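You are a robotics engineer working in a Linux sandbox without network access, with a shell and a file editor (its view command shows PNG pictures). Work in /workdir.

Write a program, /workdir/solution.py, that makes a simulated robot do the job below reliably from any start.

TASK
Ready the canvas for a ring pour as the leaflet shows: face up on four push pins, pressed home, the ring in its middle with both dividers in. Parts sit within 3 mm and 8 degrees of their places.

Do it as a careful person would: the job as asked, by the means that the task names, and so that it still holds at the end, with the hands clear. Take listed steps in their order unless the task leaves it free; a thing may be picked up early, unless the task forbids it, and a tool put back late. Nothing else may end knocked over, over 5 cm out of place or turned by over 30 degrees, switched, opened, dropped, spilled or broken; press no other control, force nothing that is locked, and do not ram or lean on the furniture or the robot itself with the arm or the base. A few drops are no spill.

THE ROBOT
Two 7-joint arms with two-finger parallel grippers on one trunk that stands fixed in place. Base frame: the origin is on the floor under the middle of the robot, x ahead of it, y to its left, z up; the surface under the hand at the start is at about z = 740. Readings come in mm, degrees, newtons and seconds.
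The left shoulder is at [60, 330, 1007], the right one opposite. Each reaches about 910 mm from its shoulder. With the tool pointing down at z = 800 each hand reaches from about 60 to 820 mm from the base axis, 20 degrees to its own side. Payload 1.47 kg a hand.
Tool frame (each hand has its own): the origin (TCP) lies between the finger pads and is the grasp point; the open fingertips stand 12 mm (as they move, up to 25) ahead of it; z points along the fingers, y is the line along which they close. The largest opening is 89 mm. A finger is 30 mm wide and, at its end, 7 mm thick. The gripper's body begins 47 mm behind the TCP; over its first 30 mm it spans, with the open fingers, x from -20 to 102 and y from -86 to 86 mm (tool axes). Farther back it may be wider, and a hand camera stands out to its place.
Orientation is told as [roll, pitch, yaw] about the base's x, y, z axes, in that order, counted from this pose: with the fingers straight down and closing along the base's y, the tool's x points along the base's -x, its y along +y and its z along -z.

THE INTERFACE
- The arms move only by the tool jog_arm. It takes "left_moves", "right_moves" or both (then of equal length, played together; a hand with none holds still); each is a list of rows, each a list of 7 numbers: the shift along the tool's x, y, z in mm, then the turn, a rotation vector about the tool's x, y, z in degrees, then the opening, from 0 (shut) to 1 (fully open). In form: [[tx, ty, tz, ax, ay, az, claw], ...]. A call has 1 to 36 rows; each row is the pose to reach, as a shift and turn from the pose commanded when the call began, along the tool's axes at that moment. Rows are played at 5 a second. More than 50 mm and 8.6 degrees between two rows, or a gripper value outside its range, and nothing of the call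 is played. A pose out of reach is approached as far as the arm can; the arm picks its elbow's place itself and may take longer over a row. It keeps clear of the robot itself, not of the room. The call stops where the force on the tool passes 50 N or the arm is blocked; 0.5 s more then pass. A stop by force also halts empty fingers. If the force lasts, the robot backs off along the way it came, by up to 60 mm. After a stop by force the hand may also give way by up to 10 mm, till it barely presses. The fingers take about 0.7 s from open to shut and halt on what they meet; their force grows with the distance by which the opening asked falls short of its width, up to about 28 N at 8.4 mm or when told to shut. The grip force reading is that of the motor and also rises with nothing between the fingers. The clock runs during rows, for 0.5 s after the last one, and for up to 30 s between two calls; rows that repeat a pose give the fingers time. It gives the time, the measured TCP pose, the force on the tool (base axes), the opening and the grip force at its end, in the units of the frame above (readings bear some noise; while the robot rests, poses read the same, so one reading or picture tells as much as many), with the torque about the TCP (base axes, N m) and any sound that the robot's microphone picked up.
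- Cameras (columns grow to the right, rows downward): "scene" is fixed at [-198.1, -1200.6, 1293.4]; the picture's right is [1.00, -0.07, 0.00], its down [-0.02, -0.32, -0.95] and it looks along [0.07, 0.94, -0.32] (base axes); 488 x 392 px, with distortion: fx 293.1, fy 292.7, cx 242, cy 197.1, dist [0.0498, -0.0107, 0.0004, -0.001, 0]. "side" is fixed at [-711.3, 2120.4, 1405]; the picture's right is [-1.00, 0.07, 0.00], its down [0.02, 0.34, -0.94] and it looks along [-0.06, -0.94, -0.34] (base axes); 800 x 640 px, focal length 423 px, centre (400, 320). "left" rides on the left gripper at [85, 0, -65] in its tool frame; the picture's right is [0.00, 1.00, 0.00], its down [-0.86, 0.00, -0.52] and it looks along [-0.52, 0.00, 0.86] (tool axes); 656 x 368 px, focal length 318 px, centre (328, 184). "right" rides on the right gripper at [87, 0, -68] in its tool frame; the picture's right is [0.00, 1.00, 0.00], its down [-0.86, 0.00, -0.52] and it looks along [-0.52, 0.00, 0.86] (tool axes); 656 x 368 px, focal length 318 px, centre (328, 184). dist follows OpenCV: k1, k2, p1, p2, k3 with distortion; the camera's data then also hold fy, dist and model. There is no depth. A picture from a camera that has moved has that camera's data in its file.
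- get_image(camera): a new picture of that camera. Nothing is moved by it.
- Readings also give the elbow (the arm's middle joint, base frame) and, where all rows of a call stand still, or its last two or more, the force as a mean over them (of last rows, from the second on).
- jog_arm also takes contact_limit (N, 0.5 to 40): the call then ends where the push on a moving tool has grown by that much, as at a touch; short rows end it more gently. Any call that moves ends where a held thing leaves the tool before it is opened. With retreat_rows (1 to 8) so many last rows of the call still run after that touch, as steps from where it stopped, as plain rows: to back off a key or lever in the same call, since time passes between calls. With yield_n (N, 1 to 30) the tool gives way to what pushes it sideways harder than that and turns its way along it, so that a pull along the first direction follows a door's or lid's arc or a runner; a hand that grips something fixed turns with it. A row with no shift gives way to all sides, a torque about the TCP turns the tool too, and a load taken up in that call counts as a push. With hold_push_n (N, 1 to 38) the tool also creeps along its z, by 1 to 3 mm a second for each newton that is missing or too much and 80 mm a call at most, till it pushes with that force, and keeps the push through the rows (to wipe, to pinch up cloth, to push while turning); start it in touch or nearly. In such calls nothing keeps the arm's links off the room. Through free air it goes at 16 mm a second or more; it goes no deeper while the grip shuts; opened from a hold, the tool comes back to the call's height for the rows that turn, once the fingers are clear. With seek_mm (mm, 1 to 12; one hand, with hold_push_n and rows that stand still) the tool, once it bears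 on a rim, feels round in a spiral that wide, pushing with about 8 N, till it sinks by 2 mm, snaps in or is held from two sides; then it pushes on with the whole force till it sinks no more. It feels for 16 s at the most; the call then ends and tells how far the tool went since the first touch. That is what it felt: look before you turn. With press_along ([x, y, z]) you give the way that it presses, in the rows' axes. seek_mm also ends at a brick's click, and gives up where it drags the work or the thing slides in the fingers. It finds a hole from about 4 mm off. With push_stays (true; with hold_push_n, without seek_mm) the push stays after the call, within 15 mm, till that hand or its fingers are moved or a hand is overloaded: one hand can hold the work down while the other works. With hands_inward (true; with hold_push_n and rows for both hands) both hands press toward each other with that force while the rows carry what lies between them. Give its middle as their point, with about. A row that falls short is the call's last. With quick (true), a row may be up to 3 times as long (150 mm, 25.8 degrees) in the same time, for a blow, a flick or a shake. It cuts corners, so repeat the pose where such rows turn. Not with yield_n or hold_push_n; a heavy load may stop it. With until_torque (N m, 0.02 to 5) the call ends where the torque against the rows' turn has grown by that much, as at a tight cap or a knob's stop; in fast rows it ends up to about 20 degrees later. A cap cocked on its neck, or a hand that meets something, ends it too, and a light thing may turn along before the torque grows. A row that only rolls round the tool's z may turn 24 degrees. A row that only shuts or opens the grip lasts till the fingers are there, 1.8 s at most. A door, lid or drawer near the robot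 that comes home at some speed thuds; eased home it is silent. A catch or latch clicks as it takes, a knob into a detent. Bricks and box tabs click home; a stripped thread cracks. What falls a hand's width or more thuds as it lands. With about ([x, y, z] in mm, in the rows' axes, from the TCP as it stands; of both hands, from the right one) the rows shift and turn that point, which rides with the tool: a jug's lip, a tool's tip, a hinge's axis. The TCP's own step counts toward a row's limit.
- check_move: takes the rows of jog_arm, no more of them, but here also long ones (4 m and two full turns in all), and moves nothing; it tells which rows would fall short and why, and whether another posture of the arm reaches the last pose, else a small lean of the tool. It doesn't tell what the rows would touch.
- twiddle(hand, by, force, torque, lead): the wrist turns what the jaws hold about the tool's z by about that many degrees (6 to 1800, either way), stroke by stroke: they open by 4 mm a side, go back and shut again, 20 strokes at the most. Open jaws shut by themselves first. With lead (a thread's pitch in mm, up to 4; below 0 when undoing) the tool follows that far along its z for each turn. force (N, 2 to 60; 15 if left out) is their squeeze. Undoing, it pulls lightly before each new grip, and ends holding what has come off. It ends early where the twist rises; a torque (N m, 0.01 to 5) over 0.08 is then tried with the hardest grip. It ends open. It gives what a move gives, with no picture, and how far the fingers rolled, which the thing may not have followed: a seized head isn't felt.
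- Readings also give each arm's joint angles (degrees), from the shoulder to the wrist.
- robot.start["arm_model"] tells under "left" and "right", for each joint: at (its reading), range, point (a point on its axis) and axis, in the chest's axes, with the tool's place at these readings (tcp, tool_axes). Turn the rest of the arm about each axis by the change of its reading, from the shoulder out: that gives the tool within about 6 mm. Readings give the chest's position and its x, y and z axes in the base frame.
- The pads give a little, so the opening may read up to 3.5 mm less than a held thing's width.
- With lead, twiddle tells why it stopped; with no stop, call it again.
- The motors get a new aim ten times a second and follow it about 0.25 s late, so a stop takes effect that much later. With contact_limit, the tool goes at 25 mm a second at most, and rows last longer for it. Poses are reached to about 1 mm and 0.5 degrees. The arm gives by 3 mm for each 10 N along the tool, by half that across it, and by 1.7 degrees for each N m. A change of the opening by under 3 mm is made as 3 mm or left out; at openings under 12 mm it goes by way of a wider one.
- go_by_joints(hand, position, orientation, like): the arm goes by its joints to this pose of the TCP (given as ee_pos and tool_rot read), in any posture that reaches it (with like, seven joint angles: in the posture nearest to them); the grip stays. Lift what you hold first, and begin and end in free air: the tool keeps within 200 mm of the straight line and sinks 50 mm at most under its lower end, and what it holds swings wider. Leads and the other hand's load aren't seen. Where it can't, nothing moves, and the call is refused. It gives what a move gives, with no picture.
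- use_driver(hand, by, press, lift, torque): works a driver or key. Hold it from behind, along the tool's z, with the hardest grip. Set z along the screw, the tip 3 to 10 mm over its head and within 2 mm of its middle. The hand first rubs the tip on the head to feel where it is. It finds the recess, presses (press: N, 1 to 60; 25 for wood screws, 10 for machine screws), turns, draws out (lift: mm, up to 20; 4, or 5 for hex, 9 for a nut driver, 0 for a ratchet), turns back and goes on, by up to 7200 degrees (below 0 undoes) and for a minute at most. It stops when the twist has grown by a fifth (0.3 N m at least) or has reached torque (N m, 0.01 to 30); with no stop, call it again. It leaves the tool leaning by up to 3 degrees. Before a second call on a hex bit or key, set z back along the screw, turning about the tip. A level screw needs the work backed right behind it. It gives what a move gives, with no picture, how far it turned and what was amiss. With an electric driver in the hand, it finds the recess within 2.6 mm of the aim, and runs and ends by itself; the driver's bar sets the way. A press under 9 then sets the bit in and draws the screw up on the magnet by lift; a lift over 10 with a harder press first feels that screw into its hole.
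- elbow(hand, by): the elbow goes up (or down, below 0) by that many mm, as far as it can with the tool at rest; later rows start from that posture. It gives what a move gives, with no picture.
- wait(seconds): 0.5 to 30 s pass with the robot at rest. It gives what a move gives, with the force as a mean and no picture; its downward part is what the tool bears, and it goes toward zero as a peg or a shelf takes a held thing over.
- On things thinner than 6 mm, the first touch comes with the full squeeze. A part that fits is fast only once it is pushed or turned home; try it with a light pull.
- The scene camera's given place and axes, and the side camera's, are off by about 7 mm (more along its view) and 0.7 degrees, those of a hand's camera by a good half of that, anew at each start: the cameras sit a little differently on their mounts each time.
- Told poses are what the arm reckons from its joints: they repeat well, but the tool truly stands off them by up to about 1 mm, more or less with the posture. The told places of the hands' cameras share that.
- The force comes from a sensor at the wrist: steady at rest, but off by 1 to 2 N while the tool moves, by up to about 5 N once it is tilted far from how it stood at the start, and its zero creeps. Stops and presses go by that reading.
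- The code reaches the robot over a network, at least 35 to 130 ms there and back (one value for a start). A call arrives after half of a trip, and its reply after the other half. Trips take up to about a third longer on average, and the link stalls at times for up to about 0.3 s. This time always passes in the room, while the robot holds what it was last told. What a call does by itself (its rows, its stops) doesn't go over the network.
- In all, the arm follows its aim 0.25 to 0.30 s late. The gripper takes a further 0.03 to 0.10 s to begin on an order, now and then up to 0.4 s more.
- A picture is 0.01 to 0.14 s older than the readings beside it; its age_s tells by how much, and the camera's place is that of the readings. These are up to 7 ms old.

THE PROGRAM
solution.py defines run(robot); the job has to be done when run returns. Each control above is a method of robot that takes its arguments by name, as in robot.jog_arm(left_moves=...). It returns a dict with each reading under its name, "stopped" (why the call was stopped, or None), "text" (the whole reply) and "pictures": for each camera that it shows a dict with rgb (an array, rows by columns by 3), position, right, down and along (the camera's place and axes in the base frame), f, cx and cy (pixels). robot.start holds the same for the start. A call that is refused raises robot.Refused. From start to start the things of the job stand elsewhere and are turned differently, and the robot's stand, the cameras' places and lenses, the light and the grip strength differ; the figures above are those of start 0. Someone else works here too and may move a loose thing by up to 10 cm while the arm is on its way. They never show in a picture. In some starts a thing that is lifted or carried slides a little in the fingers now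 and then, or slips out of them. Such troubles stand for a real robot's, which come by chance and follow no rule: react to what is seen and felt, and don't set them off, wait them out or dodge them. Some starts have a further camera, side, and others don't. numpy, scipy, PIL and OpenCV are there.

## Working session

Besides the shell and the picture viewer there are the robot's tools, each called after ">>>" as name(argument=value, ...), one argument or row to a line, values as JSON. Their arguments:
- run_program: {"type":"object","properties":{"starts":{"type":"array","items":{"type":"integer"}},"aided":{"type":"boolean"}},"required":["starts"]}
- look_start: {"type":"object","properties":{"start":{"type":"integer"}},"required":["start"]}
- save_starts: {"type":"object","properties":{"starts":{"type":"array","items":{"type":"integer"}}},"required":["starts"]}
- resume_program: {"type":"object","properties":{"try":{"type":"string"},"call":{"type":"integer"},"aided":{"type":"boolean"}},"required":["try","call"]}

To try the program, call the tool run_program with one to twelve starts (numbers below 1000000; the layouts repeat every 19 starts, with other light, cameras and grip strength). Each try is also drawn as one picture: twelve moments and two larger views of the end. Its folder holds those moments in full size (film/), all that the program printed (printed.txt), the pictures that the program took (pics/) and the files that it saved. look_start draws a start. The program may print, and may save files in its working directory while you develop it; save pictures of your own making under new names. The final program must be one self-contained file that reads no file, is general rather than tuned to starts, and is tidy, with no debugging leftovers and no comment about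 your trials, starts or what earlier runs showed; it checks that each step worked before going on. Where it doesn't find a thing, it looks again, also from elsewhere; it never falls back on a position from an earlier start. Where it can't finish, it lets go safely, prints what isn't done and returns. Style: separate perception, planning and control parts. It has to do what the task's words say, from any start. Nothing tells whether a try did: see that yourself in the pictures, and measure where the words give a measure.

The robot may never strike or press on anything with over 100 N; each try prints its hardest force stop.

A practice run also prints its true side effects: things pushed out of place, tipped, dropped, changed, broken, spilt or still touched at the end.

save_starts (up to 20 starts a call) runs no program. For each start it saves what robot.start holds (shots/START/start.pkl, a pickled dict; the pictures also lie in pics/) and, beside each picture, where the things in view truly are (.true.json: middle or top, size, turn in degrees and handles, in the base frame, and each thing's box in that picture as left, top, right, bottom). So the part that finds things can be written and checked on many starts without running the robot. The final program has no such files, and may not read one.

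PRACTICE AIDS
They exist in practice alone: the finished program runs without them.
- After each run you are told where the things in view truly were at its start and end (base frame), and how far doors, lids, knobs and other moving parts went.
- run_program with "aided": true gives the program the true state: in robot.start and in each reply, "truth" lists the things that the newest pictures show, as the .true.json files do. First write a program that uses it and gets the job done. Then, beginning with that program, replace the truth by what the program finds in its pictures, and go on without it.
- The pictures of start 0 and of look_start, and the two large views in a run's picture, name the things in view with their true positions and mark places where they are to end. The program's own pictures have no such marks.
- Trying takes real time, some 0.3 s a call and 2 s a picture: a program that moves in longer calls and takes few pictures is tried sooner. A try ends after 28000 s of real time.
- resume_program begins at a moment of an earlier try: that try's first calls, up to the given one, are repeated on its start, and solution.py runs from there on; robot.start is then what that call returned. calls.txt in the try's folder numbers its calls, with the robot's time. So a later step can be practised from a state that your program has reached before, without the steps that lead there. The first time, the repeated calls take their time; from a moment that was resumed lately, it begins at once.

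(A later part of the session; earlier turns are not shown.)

```bash
cd /workdir && cat src/f_plan.py src/e_kin.py
```

```text
# ======================================================================================
# Planning: views and grips
# ======================================================================================

def finger_reach(opening):
    """How far the fingertips stand ahead of the TCP."""
    return float(np.interp(opening, *FINGER_REACH))


def gripper_boxes(opening):
    """The gripper as boxes in the tool frame, each by two opposite corners; the fingers come first."""
    inner, tip = opening / 2, finger_reach(opening)
    finger = np.array([[[-PAD_HALF, inner, tip - 38], [PAD_HALF, inner + 7, tip]],
                       [[-8, inner, tip - 50], [8, inner + 12, tip - 9]],
                       [[-16, inner, -47], [16, inner + 30, tip - 35]],
                       [[-20, inner, -75], [20, min(inner + 51, 86), -28]]])
    rest = [[[-37, -52, -220], [37, 52, -47]], [[20, -25, -110], [110, 25, -55]]]
    return np.concatenate([finger, np.sort(finger * [1, -1, 1], axis=1), rest])


def box_corners(pose, boxes):
    return [pose[0] + np.stack(np.meshgrid(*box.T), -1).reshape(-1, 3) @ pose[1].T for box in boxes]


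def distances(pose, opening, points):
    """How far each of the nearer points is from the gripper."""
    local = (points - pose[0]) @ pose[1]
    local = local[np.abs(local).max(1) < 260][:, None]
    boxes = gripper_boxes(opening)
    outside = np.maximum(np.maximum(boxes[:, 0] - local, local - boxes[:, 1]), 0)
    return np.linalg.norm(outside, axis=-1).min(1)


def clearance(pose, opening, points):
    return float(distances(pose, opening, points).min(initial=100.0))


def camera_pose(target, distance, axes):
    """The tool pose at which the hand's camera looks straight at the target."""
    return np.asarray(target) - axes @ (CAMERA_PLACE + distance * CAMERA_SIGHT), axes


def plan_views(kinematics, scene, target, distance, pitch, count=2):
    """Poses from which to look at a place from well apart directions."""
    points, options = scene.obstacles(), []
    for yaw in range(0, 360, 30):
        for lean, farther in ((pitch, 0), (pitch - 15, 15), (pitch - 15, 70)):
            pose = camera_pose(target, distance + farther, tool_axes(yaw, lean))
            room = kinematics.room(*pose)
            if room > 6 and clearance(pose, FULL_OPENING, points) > 12:
                options.append((min(room, 25) - farther / 3 - abs(yaw - 180) / 30, yaw, pose))
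                break
    chosen = []
    for _, yaw, pose in sorted(options, key=lambda option: -option[0]):
        if len(chosen) < count and all(abs(wrap(yaw - other)) >= 90 for other, _ in chosen):
            chosen.append((yaw, pose))
    if len(chosen) < 2:
        raise Miss("there is no room to look")
    return [pose for _, pose in chosen]


SLANT, UNDER = unit([0, 1, -1]), unit([0, -1, -1])    # how the right and the left fingers point as a part is passed


@dataclass
class Grip:
    """Where the hand goes with what opening, the width that it then meets, and how far short it may stop."""

    pose: tuple
    opening: float
    width: float
    cost: float = 0.0
    play: float = 5.0


def best_grip(grips, kinematics, points, least=1.5):
    """The cheapest of the grips that keep clear of the points and are in reach, or None."""
    rated = []
    for grip in grips:
        room = np.minimum(*(distances(grip.pose, opening, points) for opening in (grip.opening, grip.width)))
        if room.min(initial=100.0) >= least:
            crowding = np.linalg.norm(np.maximum(5.0 - room, 0))
            rated.append((grip.cost + 0.3 * crowding - room.min(initial=5.0), grip))
    for _, grip in sorted(rated, key=lambda entry: entry[0]):
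        position, axes = grip.pose
        if kinematics.room(position, axes) > 6 and kinematics.room(at_height(position, TRAVEL_Z), axes) > 3:
            return grip
    return None


def grip_height(pin, opening):
    """The TCP's height at which the fingertips stay just above what the pin lies on."""
    return min(hull[:, 2].min() for hull in pin.hulls()[3:]) + 2.0 + finger_reach(opening)


def passing_grips(pin):
    """Grips on the wide flange that leave the head standing out, on the side away from the camera."""
    if abs(pin.axis[2] - 0.08) > 0.15:
        return []
    way = level(pin.axis)
    return [Grip((at_height(pin.centre + (PAD_HALF - inside) * way, grip_height(pin, 2 * PIN_RADIUS)), frame(-EZ, way)),
                 opening, 2 * PIN_RADIUS, 0.4 * abs(inside - 5) + 0.2 * (30 - opening))
            for inside in (5.0, 7.0, 9.0) for opening in (30.0, 27.0, 24.0)]


def shifting_grips(pin):
    """Any grips by which a pin can be taken out of a tight spot: by its sides, or from tip to head."""
    height = pin.middle[2] - 5 + finger_reach(2 * PIN_RADIUS)
    if abs(pin.axis[2]) > 0.8:
        return [Grip((at_height(pin.centre, height), tool_axes(yaw)), 30.0, 2 * PIN_RADIUS) for yaw in range(0, 360, 30)]
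    grips, length = [], PIN_TIP - PIN_HEAD
    for way in (level(pin.axis), -level(pin.axis)):
        for skew in (0, -15, 15):
            axes = frame(-EZ, turn(EZ, skew) @ way)
            grips += [Grip((at_height(pin.along(along), height), axes), opening, 2 * PIN_RADIUS,
                           0.1 * abs(along + 6) + 0.1 * abs(skew) + 0.2 * (32 - opening))
                      for along in (-28, -22, -12, -6, 0, 6, 11) for opening in (32.0, 28.0, 24.0 + abs(skew) / 4)]
        across = np.cross(EZ, way)
        grips += [Grip((at_height(pin.along((PIN_TIP + PIN_HEAD) / 2) + aside * across, height), frame(-EZ, across)),
                       length + spare, length, 3.0 + 0.1 * abs(aside) + 0.2 * (10 - spare))
                  for aside in (-11, -8, 0, 8, 11) for spare in (10.0, 5.0) if abs(pin.axis[2]) < 0.3]
    return grips


def free_places(scene, near, points, nearness=0.03):
    """Places on the board, the best first: well clear of the points and near the given place."""
    places = scene.board.top(BOARD_HALF - 45)
    places = places[np.unique(np.round(places / 30), axis=0, return_index=True)[1]]
    distances = cKDTree(points[:, :2]).query(places[:, :2])[0]
    distances[[scene.canvas.within(place, CANVAS_HALF) for place in places]] = 0
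    return places[np.argsort(nearness * gap(places, near) - np.minimum(distances, 50))][:20]


def low_route(points, begin, end, radius, least):
    """Places by way of which a load gets from begin to end lowest over the points, and the height of its underside."""
    def height(a, b):
        way = (b - a)[:2]
        shares = np.clip((points[:, :2] - a[:2]) @ way / (way @ way + 1e-9), 0, 1)
        return points[gap(points[:, :2], a[:2] + shares[:, None] * way) < radius, 2].max(initial=least)

    routes = [[begin, end]] + [[begin, begin + (end - begin) * share + step * heading(angle), end]
                               for share in (0, 0.5) for step in (30, 60) for angle in range(0, 360, 45)]
    rated = [(max(height(a, b) for a, b in zip(route, route[1:])), route) for route in routes]
    top, route = min(rated, key=lambda entry: entry[0] + 0.15 * sum(gap(a, b) for a, b in zip(entry[1], entry[1][1:])))
    return route[1:], top + 8.0


def laying_pose(arm, picker, scene):
    """A pose in which the arm's pin lies in the frame or on the board, ready for the picker. Gives it and the place."""
    points, along = scene.obstacles(), arm.load.axis
    corners = np.concatenate(box_corners(Arm.HOME, gripper_boxes(arm.width)))
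    flattest = min((tool_axes(0, pitch) for pitch in (0, 45, -30)), key=lambda axes: abs((axes @ along)[2]))
    well = at_height(scene.canvas.centre, BOARD_Z + CLOTH)
    for place in (well, *free_places(scene, scene.board.point(0, 230 * arm.side), points)):
        for way in (-90, -45, 0, 45, 90):
            axes = turn(EZ, way - bearing(flattest @ along)) @ flattest
            surface = arm.load.surface() @ axes.T
            lowest = min(surface[:, 2].min(), (corners @ axes.T)[:, 2].min())
            pose = at_height(place - surface.mean(0), place[2] - lowest), axes
            if (clearance(pose, arm.width + 14, points) > 10 and arm.kinematics.room(*pose) > 10
                    and best_grip(passing_grips(Pin.lying(place, way, place[2])), picker.kinematics, points, least=10)):
                return pose, place + PIN_RADIUS * EZ
    raise Miss("there is no room to lay a pin down")


# ======================================================================================
# Planning: turning the canvas over
# ======================================================================================

LIFTED_TILT, LANDING_TILT, LEAVING_PITCH = 15.0, 12.0, 42.0
LIFTED_HEIGHT, TURNING_ROOM = 30.0, 165.0
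EDGE_DEPTH = 20.0    # how far the fingers reach over the canvas's edge


def bar_grips(canvas):
    """Grips across the right bar of the face-down canvas."""
    width = CANVAS_HALF - WELL_HALF
    return [Grip((at_height(canvas.point(along, width / 2 - CANVAS_HALF), BOARD_Z + 4.5 + finger_reach(width)),
                  tool_axes(canvas.yaw + 180)), opening, width, 0.3 * abs(along) + 0.2 * (48 - opening))
            for along in (0, -12, 12, -24, 24) for opening in (48.0, 42.0, 36.0)]


def turning_pose(place, tilt, swivel, height):
    """The pose of the canvas with its left edge raised by tilt, swivelled, and its lowest corner at that height.

    It stands off to the side from which it would topple onto place.
    """
    swivelled = place.axes @ turn(EZ, swivel)
    axes = swivelled @ turn(EX, tilt)
    box = [[-CANVAS_HALF, -CANVAS_HALF, -CANVAS_HEIGHT / 2], [CANVAS_HALF, CANVAS_HALF, CANVAS_HEIGHT / 2 + PIN_LENGTH]]
    lowest = box_corners((0.0, axes), np.array([box]))[0][:, 2].min()
    return place.point(0, 0, height - lowest) + 72 * np.sin(np.radians(tilt)) ** 2 * swivelled[:, 1], axes


def turning_path(place):
    """The canvas's poses as it is turned over. Its lower edge stays level, so that it can't twist in the grip."""
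    keys = np.array([[LIFTED_TILT, 0, LIFTED_HEIGHT], [60, 0, 16], [90, 15, 16], [102, 50, 16], [112, 100, 16],
                     [140, 150, 16], [180 - LANDING_TILT, 180, 12]])
    marks = np.r_[0, np.cumsum(np.linalg.norm(np.diff(keys[:, :2], axis=0), axis=1))]
    stations = np.column_stack([np.interp(np.linspace(-15, marks[-1] + 20, 72), marks, key) for key in keys.T])
    return [turning_pose(place, *station) for station in ndimage.gaussian_filter1d(stations, 2.0, axis=0, mode="nearest")]


def edge_grip(slab):
    """The pose for taking the left edge of the lifted canvas by its two faces."""
    position = slab.world([0, CANVAS_HALF - EDGE_DEPTH + finger_reach(CANVAS_HEIGHT), 0])
    return position, slab.axes @ frame(-EY, EX)


def lowering_poses(place):
    """Poses and openings with which the lower finger lets the held edge down while the far pins stand."""
    poses, span = [], CANVAS_HALF + HOLE_HALF + PIN_PROFILE[0, 1]
    for share in np.linspace(0, 1, 19):
        tilt, opening = LANDING_TILT * (1 - share), CANVAS_HEIGHT + 6 + 27 * share
        edge = place.point(0, CANVAS_HALF - span, 3 * share) + place.axes @ turn(EX, tilt) @ [0, span, PIN_LENGTH]
        hand = place.axes @ turn(EX, LANDING_TILT + (LEAVING_PITCH - LANDING_TILT) * share)
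        poses.append((edge + hand @ [0, finger_reach(opening) - EDGE_DEPTH, opening / 2], hand @ frame(-EY, -EX), opening))
    return poses


def canvas_place(scene):
    """A place with room all round for turning the canvas, as near as may be to its first one."""
    others = cKDTree(scene.obstacles(but=[scene.canvas])[:, :2])
    places = [Square(scene.home.point(x, y), scene.home.yaw) for x in range(-40, 11, 5) for y in range(-30, 31, 5)]
    return max(places, key=lambda place: min(others.query(place.centre[:2])[0], TURNING_ROOM)
               - 0.1 * gap(place.centre, scene.home.centre))


# ======================================================================================
# Planning: ring and dividers
# ======================================================================================

def ring_grips(ring):
    """Grips round the outside of the ring."""
    width = 2 * RING_RADIUS
    return [Grip((ring.centre + (finger_reach(width) - depth) * EZ, tool_axes(yaw)), opening, width,
                 0.01 * abs(yaw - 200) + 0.2 * (74 - opening) + 0.2 * (24 - depth))
            for yaw in range(60, 340, 15) for opening in (74.0, 68.0, 64.0) for depth in (24.0, 14.0)]


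def easiest(arm, poses):
    """The one of the tool poses that leaves the joints most room and needs least turning."""
    return max(poses, key=lambda pose: min(arm.kinematics.room(*pose), 40)
               - 0.1 * np.linalg.norm(rotvec(pose[1] @ arm.axes.T)))


def divider_grips(plate):
    """Grips on the faces at a divider's top; the teal one's is off its middle, where the pink one will cross it."""
    down = -EZ if plate.axes[2, 2] < -0.995 else plate.axes[:, 2]
    if down[2] > -0.5:
        return []
    aside, back = 0.0 if plate.name == "pink" else PAD_HALF + 4.0, finger_reach(DIVIDER_THICKNESS) - 11.5
    return [Grip((plate.centre + aside * way - back * down, frame(down, way)), opening, DIVIDER_THICKNESS,
                 0.1 * (22 - opening) - 3 * way[0], play=4.0)
            for way in (plate.axes[:, 0], -plate.axes[:, 0]) for opening in (22.0, 14.0)]


def pinching_axes(face, way):
    """The tool's axes over a divider's face. It leans, so that a corner of each finger reaches well down the edges."""
    return frame(-face, way) @ turn(EY, 12.0)


def pinching_grips(plate, turns=(0,)):
    """Poses just over a lying divider, from which the fingers go down round its edges, away from its slot.

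    turns: by how much the tool's x is turned from the plate's z. Unturned, the top is left free for the other hand.
    """
    grips = []
    for angle in turns if plate.bare == DIVIDER_HEIGHT and plate.face[2] > 0.4 else ():
        way = turn(plate.face, angle) @ plate.axes[:, 2]
        axes, width = pinching_axes(plate.face, way), DIVIDER_HEIGHT if angle % 180 else 2 * DIVIDER_HALF
        corner = axes @ [-PAD_HALF, 0, finger_reach(width)]
        places = {0: (-4, 4, 12, 20), 180: (-4, 4, 12, 20, -12, -20)}.get(angle, (6, 12, 18, -14, -20))
        grips += [Grip((plate.middle + along * way + 2.5 * plate.face - corner, axes), width + spare, width,
                       0.1 * abs(along + 4) + 0.3 * (9 - spare))
                  for along in places for spare in (9.0, 5.0)]
    return grips


def divider_laying_pose(arm, picker, scene):
    """A pose in which the arm's pinched divider lies beside the ring, if possible ready for the picker."""
    points, options = scene.obstacles(), []
    parts = np.concatenate([*box_corners(Arm.HOME, gripper_boxes(arm.width)), arm.load.surface()])
    for x, y in ((-58, 58), (-58, -58), (58, 58), (58, -58)):
        for yaw in (90, 180, 270, 0):
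            place, axes = scene.canvas.point(x, y), pinching_axes(EZ, heading(scene.canvas.yaw + yaw))
            pose = at_height(place - axes @ arm.load.middle, place[2] - (parts @ axes.T)[:, 2].min()), axes
            if best_grip([Grip((pose[0] + 3 * EZ, axes), arm.width + 10, arm.width)], arm.kinematics, points):
                grip = best_grip(pinching_grips(arm.load.carried(Arm.HOME, pose)), picker.kinematics, points)
                room = min(arm.kinematics.room(*pose), picker.kinematics.room(*grip.pose) if grip else -50, 30)
                options.append((room - 0.1 * gap(pose[0], arm.position), pose))
    if not options:
        raise Miss("there is no room to lay a divider down")
    return max(options, key=lambda option: option[0])[1]
# ======================================================================================
# Planning: the arms' reach
# ======================================================================================

class Kinematics:
    """The joint model of one arm, for choosing motions that stay within the joints' ranges."""

    def __init__(self, start, name):
        model = start["arm_model"][name]
        chest, axes = np.array(start["chest position"]), np.array(start["chest axes"])
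        self.zero = np.array(model["at"], float)
        self.limits = np.array(model["range"], float)
        self.limits[3, 0] = 20.0    # the arm keeps its elbow bent
        self.points = chest + np.array(model["point"]) @ axes
        self.axes = np.array([unit(a) for a in np.array(model["axis"]) @ axes])
        self.tcp = chest + np.array(model["tcp"]) @ axes
        self.tool = Rotation.from_matrix((np.array(model["tool_axes"]) @ axes).T).as_matrix()

    def forward(self, joints):
        steps = Rotation.from_rotvec(self.axes * np.radians(joints - self.zero)[:, None]).as_matrix()
        rot, shift, points, axes = np.eye(3), np.zeros(3), [], []
        for step, point, axis in zip(steps, self.points, self.axes):
            points.append(rot @ point + shift)
            axes.append(rot @ axis)
            shift = shift + rot @ (point - step @ point)
            rot = rot @ step
        return rot @ self.tcp + shift, rot @ self.tool, np.array(points), np.array(axes)

    def solve(self, position, axes, joints):
        """Joint angles near the given ones for a pose, and whether they reach it."""
        joints = np.array(joints, float)
        for _ in range(25):
            tcp, tool, points, joint_axes = self.forward(joints)
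            error = np.r_[(position - tcp) / 300, np.radians(rotvec(axes @ tool.T))]
            if np.linalg.norm(error) < 1e-3:
                return joints, True
            jacobian = np.r_[np.cross(joint_axes, tcp - points).T / 300, joint_axes.T]
            step = jacobian.T @ np.linalg.solve(jacobian @ jacobian.T + 1e-4 * np.eye(6), error)
            joints += np.degrees(step * min(1.0, 0.3 / np.abs(step).max()))
        return joints, False

    def margin(self, joints):
        return min((joints - self.limits[:, 0]).min(), (self.limits[:, 1] - joints).min())

    def follow(self, poses, joints):
        """The joints at the end of a path, and their least distance from a limit on the way."""
        least = np.inf
        for position, axes in poses:
            joints, reached = self.solve(position, axes, joints)
            least = min(least, self.margin(joints) if reached else -360.0)
        return joints, least

    def natural(self, position, axes):
        """The elbow-up posture for a pose, or None where there is none."""
        shoulder = self.points[0]
        swing = bearing(position - shoulder) * self.axes[0][2]
        seed = np.array([swing, 5.0, 0.0, 120.0, 0.0, 55.0, 0.0])
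        begin = self.forward(seed)[:2]
        joints, least = self.follow(path_between(begin, (position, axes), 8), seed)
        joints[6] = wrap(joints[6])
        return joints if least > -360 else None

    def drawn_in(self, position, axes):
        """The position, moved level towards the shoulder as far as it takes to keep the elbow bent."""
        for _ in range(10):
            joints = self.natural(position, axes)
            if gap(position, self.points[0]) < 600 or (joints is not None and joints[3] > 32):
                break
            position = position + 15 * level(self.points[0] - position)
        return position

    def room(self, position, axes):
        """How many degrees the elbow-up posture for a pose keeps from the joints' limits."""
        joints = self.natural(position, axes)
        return -360.0 if joints is None else self.margin(joints)


def path_between(begin, end, count, laps=0, ease=False):
    """Poses from begin to end: straight, the tool's z swung the short way, with extra laps about it."""
    (p0, r0), (p1, r1) = begin, end
    swing, twist = swing_and_twist(r0, r1)
    shares = np.arange(1, count + 1) / count
    if ease:
        shares = shares - 0.6 * np.sin(2 * np.pi * shares) / (2 * np.pi)
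    return [(p0 + (p1 - p0) * s,
             Rotation.from_rotvec(swing * s, degrees=True).as_matrix() @ r0 @ turn(EZ, (twist + 360 * laps) * s))
            for s in shares]


def swing_and_twist(r0, r1):
    normal = np.cross(r0[:, 2], r1[:, 2])
    size = np.linalg.norm(normal)
    swing = normal / max(size, 1e-9) * np.degrees(np.arctan2(size, r0[:, 2] @ r1[:, 2]))
    rest = (Rotation.from_rotvec(swing, degrees=True).as_matrix() @ r0).T @ r1
    return swing, np.degrees(np.arctan2(rest[1, 0], rest[0, 0]))
```

```bash
cd /workdir && cat src/c_vision.py
```

```text
# ======================================================================================
# Perception: cameras
# ======================================================================================

class Mount:
    """How a hand camera truly sits, as a correction to what the robot tells of it."""

    SPREAD = np.array([4.0, 4.0, 6.0, 0.6, 0.6, 0.6, 0.01])

    def __init__(self):
        self.error = np.zeros(7)    # shift, turn (degrees), relative focal length
        self.gains = np.ones(3, np.float32)    # white balance


class View:
    """A picture, with its camera's place and the corners of the gripper's parts that stand before it."""

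    def __init__(self, picture, mount, offset=0.0, fingers=()):
        rgb = np.asarray(picture["rgb"])
        self.focal, self.centre = float(picture["f"]), np.array([picture["cx"], picture["cy"]], float)
        if picture.get("dist") is not None:
            lens = np.array([[self.focal, 0, self.centre[0]], [0, picture.get("fy", self.focal), self.centre[1]], [0, 0, 1]])
            ideal = lens.copy()
            ideal[1, 1] = self.focal
            rgb = cv2.undistort(rgb, lens, np.asarray(picture["dist"], float), None, ideal)
        self.rgb = rgb.astype(np.float32)
        self.told_position = np.array(picture["position"], float) - offset
        self.told_axes = Rotation.from_matrix(
            np.column_stack([picture["right"], picture["down"], picture["along"]])).as_matrix()
        self.grey = self.rgb.mean(axis=2)
        shades = np.log(cv2.GaussianBlur(self.rgb, (0, 0), 0.7) * mount.gains + 8)
        self.red, self.blue = shades[..., 0] - shades[..., 1], shades[..., 2] - shades[..., 1]    # each against green
        self.mount, self.fingers = mount, fingers

    def camera(self):
        error = self.mount.error
        axes = self.told_axes @ Rotation.from_rotvec(error[3:6], degrees=True).as_matrix()
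        return self.told_position + self.told_axes @ error[:3], axes, self.focal * (1 + error[6])

    @property
    def position(self):
        return self.camera()[0]

    def project(self, points):
        position, axes, focal = self.camera()
        local = (np.asarray(points) - position) @ axes
        return self.centre - 0.5 + focal * local[..., :2] / np.maximum(local[..., 2:], 1.0)

    def scale(self, point):
        """Pixels to a mm at that place."""
        return self.focal / np.linalg.norm(point - self.position)

    def rays(self, pixels):
        _, axes, focal = self.camera()
        flat = (np.asarray(pixels, float) - self.centre + 0.5) / focal
        rays = np.concatenate([flat, np.ones_like(flat[..., :1])], -1) @ axes.T
        return rays / np.linalg.norm(rays, axis=-1, keepdims=True)

    def on_level(self, pixels, z):
        rays, position = self.rays(pixels), self.position
        return position + rays * (z - position[2]) / np.minimum(rays[..., 2:], -1e-3)

    def holds(self, pixels, border=3):
        height, width = self.rgb.shape[:2]
        return ((pixels[..., 0] > border) & (pixels[..., 0] < width - 1 - border)
                & (pixels[..., 1] > border) & (pixels[..., 1] < height - 1 - border))

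    def plan(self, image, centre, reach, step, fill=0.0):
        """The image as a square map of the level through centre: rows along x, columns along y."""
        ticks = np.arange(-reach, reach + step / 2, step)
        grid = np.stack(np.meshgrid(ticks, ticks, [0.0], indexing="ij"), -1)[:, :, 0] + centre
        pixels = self.project(grid).astype(np.float32)
        return cv2.remap(image, pixels[..., 0], pixels[..., 1], cv2.INTER_LINEAR, borderValue=fill), grid

    def colours(self, pixels):
        return np.stack([sample(self.rgb[..., c], pixels) for c in range(3)], -1)

    def cover(self, hulls, shape, origin=(0, 0)):
        """The pixels that convex solids cover."""
        mask = np.zeros(shape, np.uint8)
        for hull in hulls:
            corners = np.round(np.clip(self.project(hull) - origin, -3000, 3000) * 8).astype(np.int32)
            cv2.fillConvexPoly(mask, cv2.convexHull(corners), 1, shift=3)
        return mask

    def on_finger(self, pixels):
        """Whether pixels are as dark as the grippers' fingers."""
        return sample(self.grey, pixels) < 0.33 * np.median(self.grey)


def sample(image, pixels):
    return ndimage.map_coordinates(image, [pixels[..., 1], pixels[..., 0]], order=1, mode="nearest")


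def find_edges(view, image, points, tangents, outwards, reach, least):
    """Where the image rises most steeply, going outwards across a model's edge.

    Gives the pixels, the edge's normals in the picture, and which of the points have such a rise.
    """
    pixels = view.project(points)
    along = view.project(points + 0.1 * tangents) - pixels
    along /= np.linalg.norm(along, axis=1, keepdims=True) + 1e-9
    normals = along[:, ::-1] * [1, -1]
    normals *= np.sign(np.sum(normals * (view.project(points + 0.1 * outwards) - pixels), 1))[:, None]
    steps = np.arange(-reach - 3, reach + 3.01, 0.25)
    spots = (pixels[:, None, None] + normals[:, None, None] * steps[:, None, None]
             + along[:, None, None] * np.arange(-1.5, 1.6, 1.0)[:, None])
    slope = 4 * ndimage.gaussian_filter1d(sample(image, spots).mean(2), 3.0, axis=1, order=1, mode="nearest")
    peak = 12 + np.argmax(slope[:, 12:-12], axis=1)
    before, top, after = (slope[np.arange(len(peak)), peak + k] for k in (-1, 0, 1))
    offset = steps[peak] + 0.125 * np.clip((after - before) / np.maximum(2 * top - before - after, 1e-9), -1, 1)
    found = pixels + normals * offset[:, None]
    return found, normals, (top > least) & (top >= before) & (top >= after) & view.holds(found)


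def colour_step(view, found, normals):
    """Moves edge pixels to where the colour is half way between that of the two sides."""
    steps = np.arange(-2.5, 2.51, 0.25)
    colours = view.colours(found[:, None] + normals[:, None] * steps[:, None])
    change = colours[:, -1] - colours[:, 0]
    share = np.sum((colours - colours[:, :1]) * change[:, None], -1) / (np.sum(change ** 2, -1)[:, None] + 1e-6)
    return found + normals * (2.625 - 0.25 * np.clip(share, 0, 1).sum(1))[:, None]


def edge_misfit(view, points, found, normals):
    return np.sum((view.project(points) - found) * normals, axis=1)


# ======================================================================================
# Perception: the canvas
# ======================================================================================

class Square:
    """A level square: the middle of its top face, and its turn."""

    def __init__(self, centre, yaw):
        self.centre, self.yaw = np.array(centre, float), float(yaw)

    @property
    def axes(self):
        return turn(EZ, self.yaw)

    def moved(self, by):
        return Square(self.centre + by[:3], self.yaw + by[3])

    def point(self, x, y, z=0.0):
        return self.centre + self.axes @ [x, y, z]

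    def local(self, points):
        return (np.asarray(points) - self.centre) @ self.axes

    def within(self, point, half):
        return bool(np.all(np.abs(self.local(point)[:2]) < half))

    def top(self, half, inner=-1.0):
        """Points all over a top face of that half size, leaving out a hole of the half size inner."""
        ticks = [np.linspace(-h, h, int(h / 2) + 2) for h in np.broadcast_to(half, 2)]
        grid = np.stack(np.meshgrid(*ticks, [0.0]), -1).reshape(-1, 3)
        return self.centre + grid[np.abs(grid).max(1) > inner] @ self.axes.T

    def outline(self, half, count=18):
        """Points round a square of that half side, with their tangents and outward directions."""
        spots = np.linspace(-half + 8, half - 8, count)
        outwards = np.repeat([heading(self.yaw + 90 * k) for k in range(4)], count, axis=0)
        tangents = np.cross(EZ, outwards)
        return self.centre + half * outwards + np.tile(spots, 4)[:, None] * tangents, tangents, outwards


def match_square(view, image, z, zones, step=3.0):
    """The best match of a square pattern on a level. zones: (from, to, value) by distance from its middle."""
    middle = view.on_level(view.centre, z)
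    plan, grid = view.plan(image, middle, 450, step, fill=float(np.median(image)))
    size = int(max(zone[1] for zone in zones) * 1.42 / step)
    ticks = np.arange(-size, size + 1) * step
    x, y = np.meshgrid(ticks, ticks, indexing="ij")
    best = (-1.0, None)
    for yaw in range(-45, 45, 3):
        c, s, _ = heading(yaw)
        distance = np.maximum(abs(x * c + y * s), abs(y * c - x * s))
        pattern, mask = np.zeros(x.shape, np.float32), np.zeros(x.shape, np.float32)
        for near, far, value in zones:
            zone = (distance >= near) & (distance < far)
            pattern[zone], mask[zone] = value, 1
        pattern = (pattern - pattern[mask > 0].mean()) * mask
        total, squares = (cv2.matchTemplate(p, mask, cv2.TM_CCORR) for p in (plan, plan * plan))
        spread = np.maximum(squares - total * total / mask.sum(), 0) + mask.sum() * 0.03 ** 2
        score = cv2.matchTemplate(plan, pattern, cv2.TM_CCORR) / np.sqrt(spread * np.sum(pattern ** 2))
        i, j = np.unravel_index(np.argmax(score), score.shape)
        if score[i, j] > best[0]:
            best = (float(score[i, j]), Square(grid[i + size, j + size], yaw))
    return best


def spot_frame(view):
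    """The face-down canvas, roughly: a wooden square between white cloth. Gives (score, square)."""
    return match_square(view, view.red - view.blue, BOARD_Z + CANVAS_HEIGHT,
                        [(0, WELL_HALF - 12, 0.0), (WELL_HALF + 2, WOOD_HALF - 2, 1.0), (WOOD_HALF + 2, 108, -0.1)])


def spot_face(view):
    """The face-up canvas, roughly: a plain white square on the blue board. Gives (score, square)."""
    shade = np.log(np.maximum(view.grey, np.percentile(view.grey, 40)) + 8)
    return match_square(view, shade, BOARD_Z + PIN_LENGTH + CANVAS_HEIGHT,
                        [(55, CANVAS_HALF - 3, 1.0), (CANVAS_HALF + 4, CANVAS_HALF + 18, 0.0)])


def spot_block(view):
    """The wooden block on the blue board, roughly. Gives (score, square)."""
    return match_square(view, view.blue, BOARD_Z + BLOCK_HEIGHT,
                        [(0, BLOCK_HALF - 2, 0.0), (BLOCK_HALF + 6, BLOCK_HALF + 26, 1.0)])


def frame_edges(view, square, reach):
    """Where the wood of the frame meets the cloth that is folded over it."""
    points, tangents, outwards = square.outline(WOOD_HALF)
    found, normals, good = find_edges(view, np.log(view.rgb[..., 2] + 8), points, tangents, outwards, reach, 0.05)
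    warmth, grey = view.red - view.blue, view.grey
    inner, outer = (view.project(points + d * outwards) - view.project(points) + found for d in (-4.0, 4.0))
    good &= (sample(warmth, inner) - sample(warmth, outer) > 0.15) & (sample(grey, inner) > 0.4 * sample(grey, outer))
    return square.local(points), found, normals, good


def edges_on_board(view, square, reach, half, height):
    """The outline of a box against the board: its far top edges and its near bottom edges."""
    points, tangents, outwards = square.outline(half)
    points[np.sum((view.position - points) * outwards, 1) > 0, 2] -= height
    blueness = view.blue - view.red
    found, normals, good = find_edges(view, blueness, points, tangents, outwards, reach, 0.025)
    found = colour_step(view, found, normals)
    good &= (sample(blueness, found + 4 * normals) > 0.1) & ~view.on_finger(found - 3 * normals)
    return square.local(points), found, normals, good


def block_edges(view, square, reach):
    return edges_on_board(view, square, reach, BLOCK_HALF, BLOCK_HEIGHT)


def face_edges(view, square, reach):
    return edges_on_board(view, square, reach, CANVAS_HALF, CANVAS_HEIGHT)


def fit_square(views, square, edges_of, reaches=(7, 3), mounts=(), loose=(1, 1, 0, 1)):
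    """Fits a square, and the given mounts with it, to its edges in the views. loose: which of x, y, z, yaw.

    Gives the square and the share of its outline that was seen where it should be.
    """
    for reach in reaches:
        edges = [edges_of(view, square, reach) for view in views]
        begin = square

        def misfit(x):
            for k, mount in enumerate(mounts):
                mount.error = x[4 + 7 * k:11 + 7 * k].copy()
            trial = begin.moved(x[:4] * loose)
            parts = [edge_misfit(view, trial.centre + points @ trial.axes.T, found, normals)[good]
                     for view, (points, found, normals, good) in zip(views, edges)]
            parts += [mount.error / Mount.SPREAD for mount in mounts]
            return np.concatenate(parts + [0.02 * x[:4]])

        guess = np.concatenate([np.zeros(4)] + [mount.error for mount in mounts])
        scale = np.concatenate([np.ones(4)] + [Mount.SPREAD for _ in mounts])
        x = least_squares(misfit, guess, loss="soft_l1", f_scale=0.7, x_scale=scale).x
        errors = misfit(x)[:sum(edge[3].sum() for edge in edges)]
        square = begin.moved(x[:4] * loose)
    return square, np.sum(np.abs(errors) < 1.2) / sum(len(edge[3]) for edge in edges)


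def white_balance(views, square):
    """The gains that make the cloth inside the frame white."""
    points = np.concatenate([square.outline(half)[0] for half in (20, 35, 50)]) - [0, 0, 16]
    colours = np.concatenate([view.colours(view.project(points)) for view in views])
    white = np.median(colours / colours.mean(axis=1, keepdims=True), axis=0)
    return (1 / white).astype(np.float32)
```

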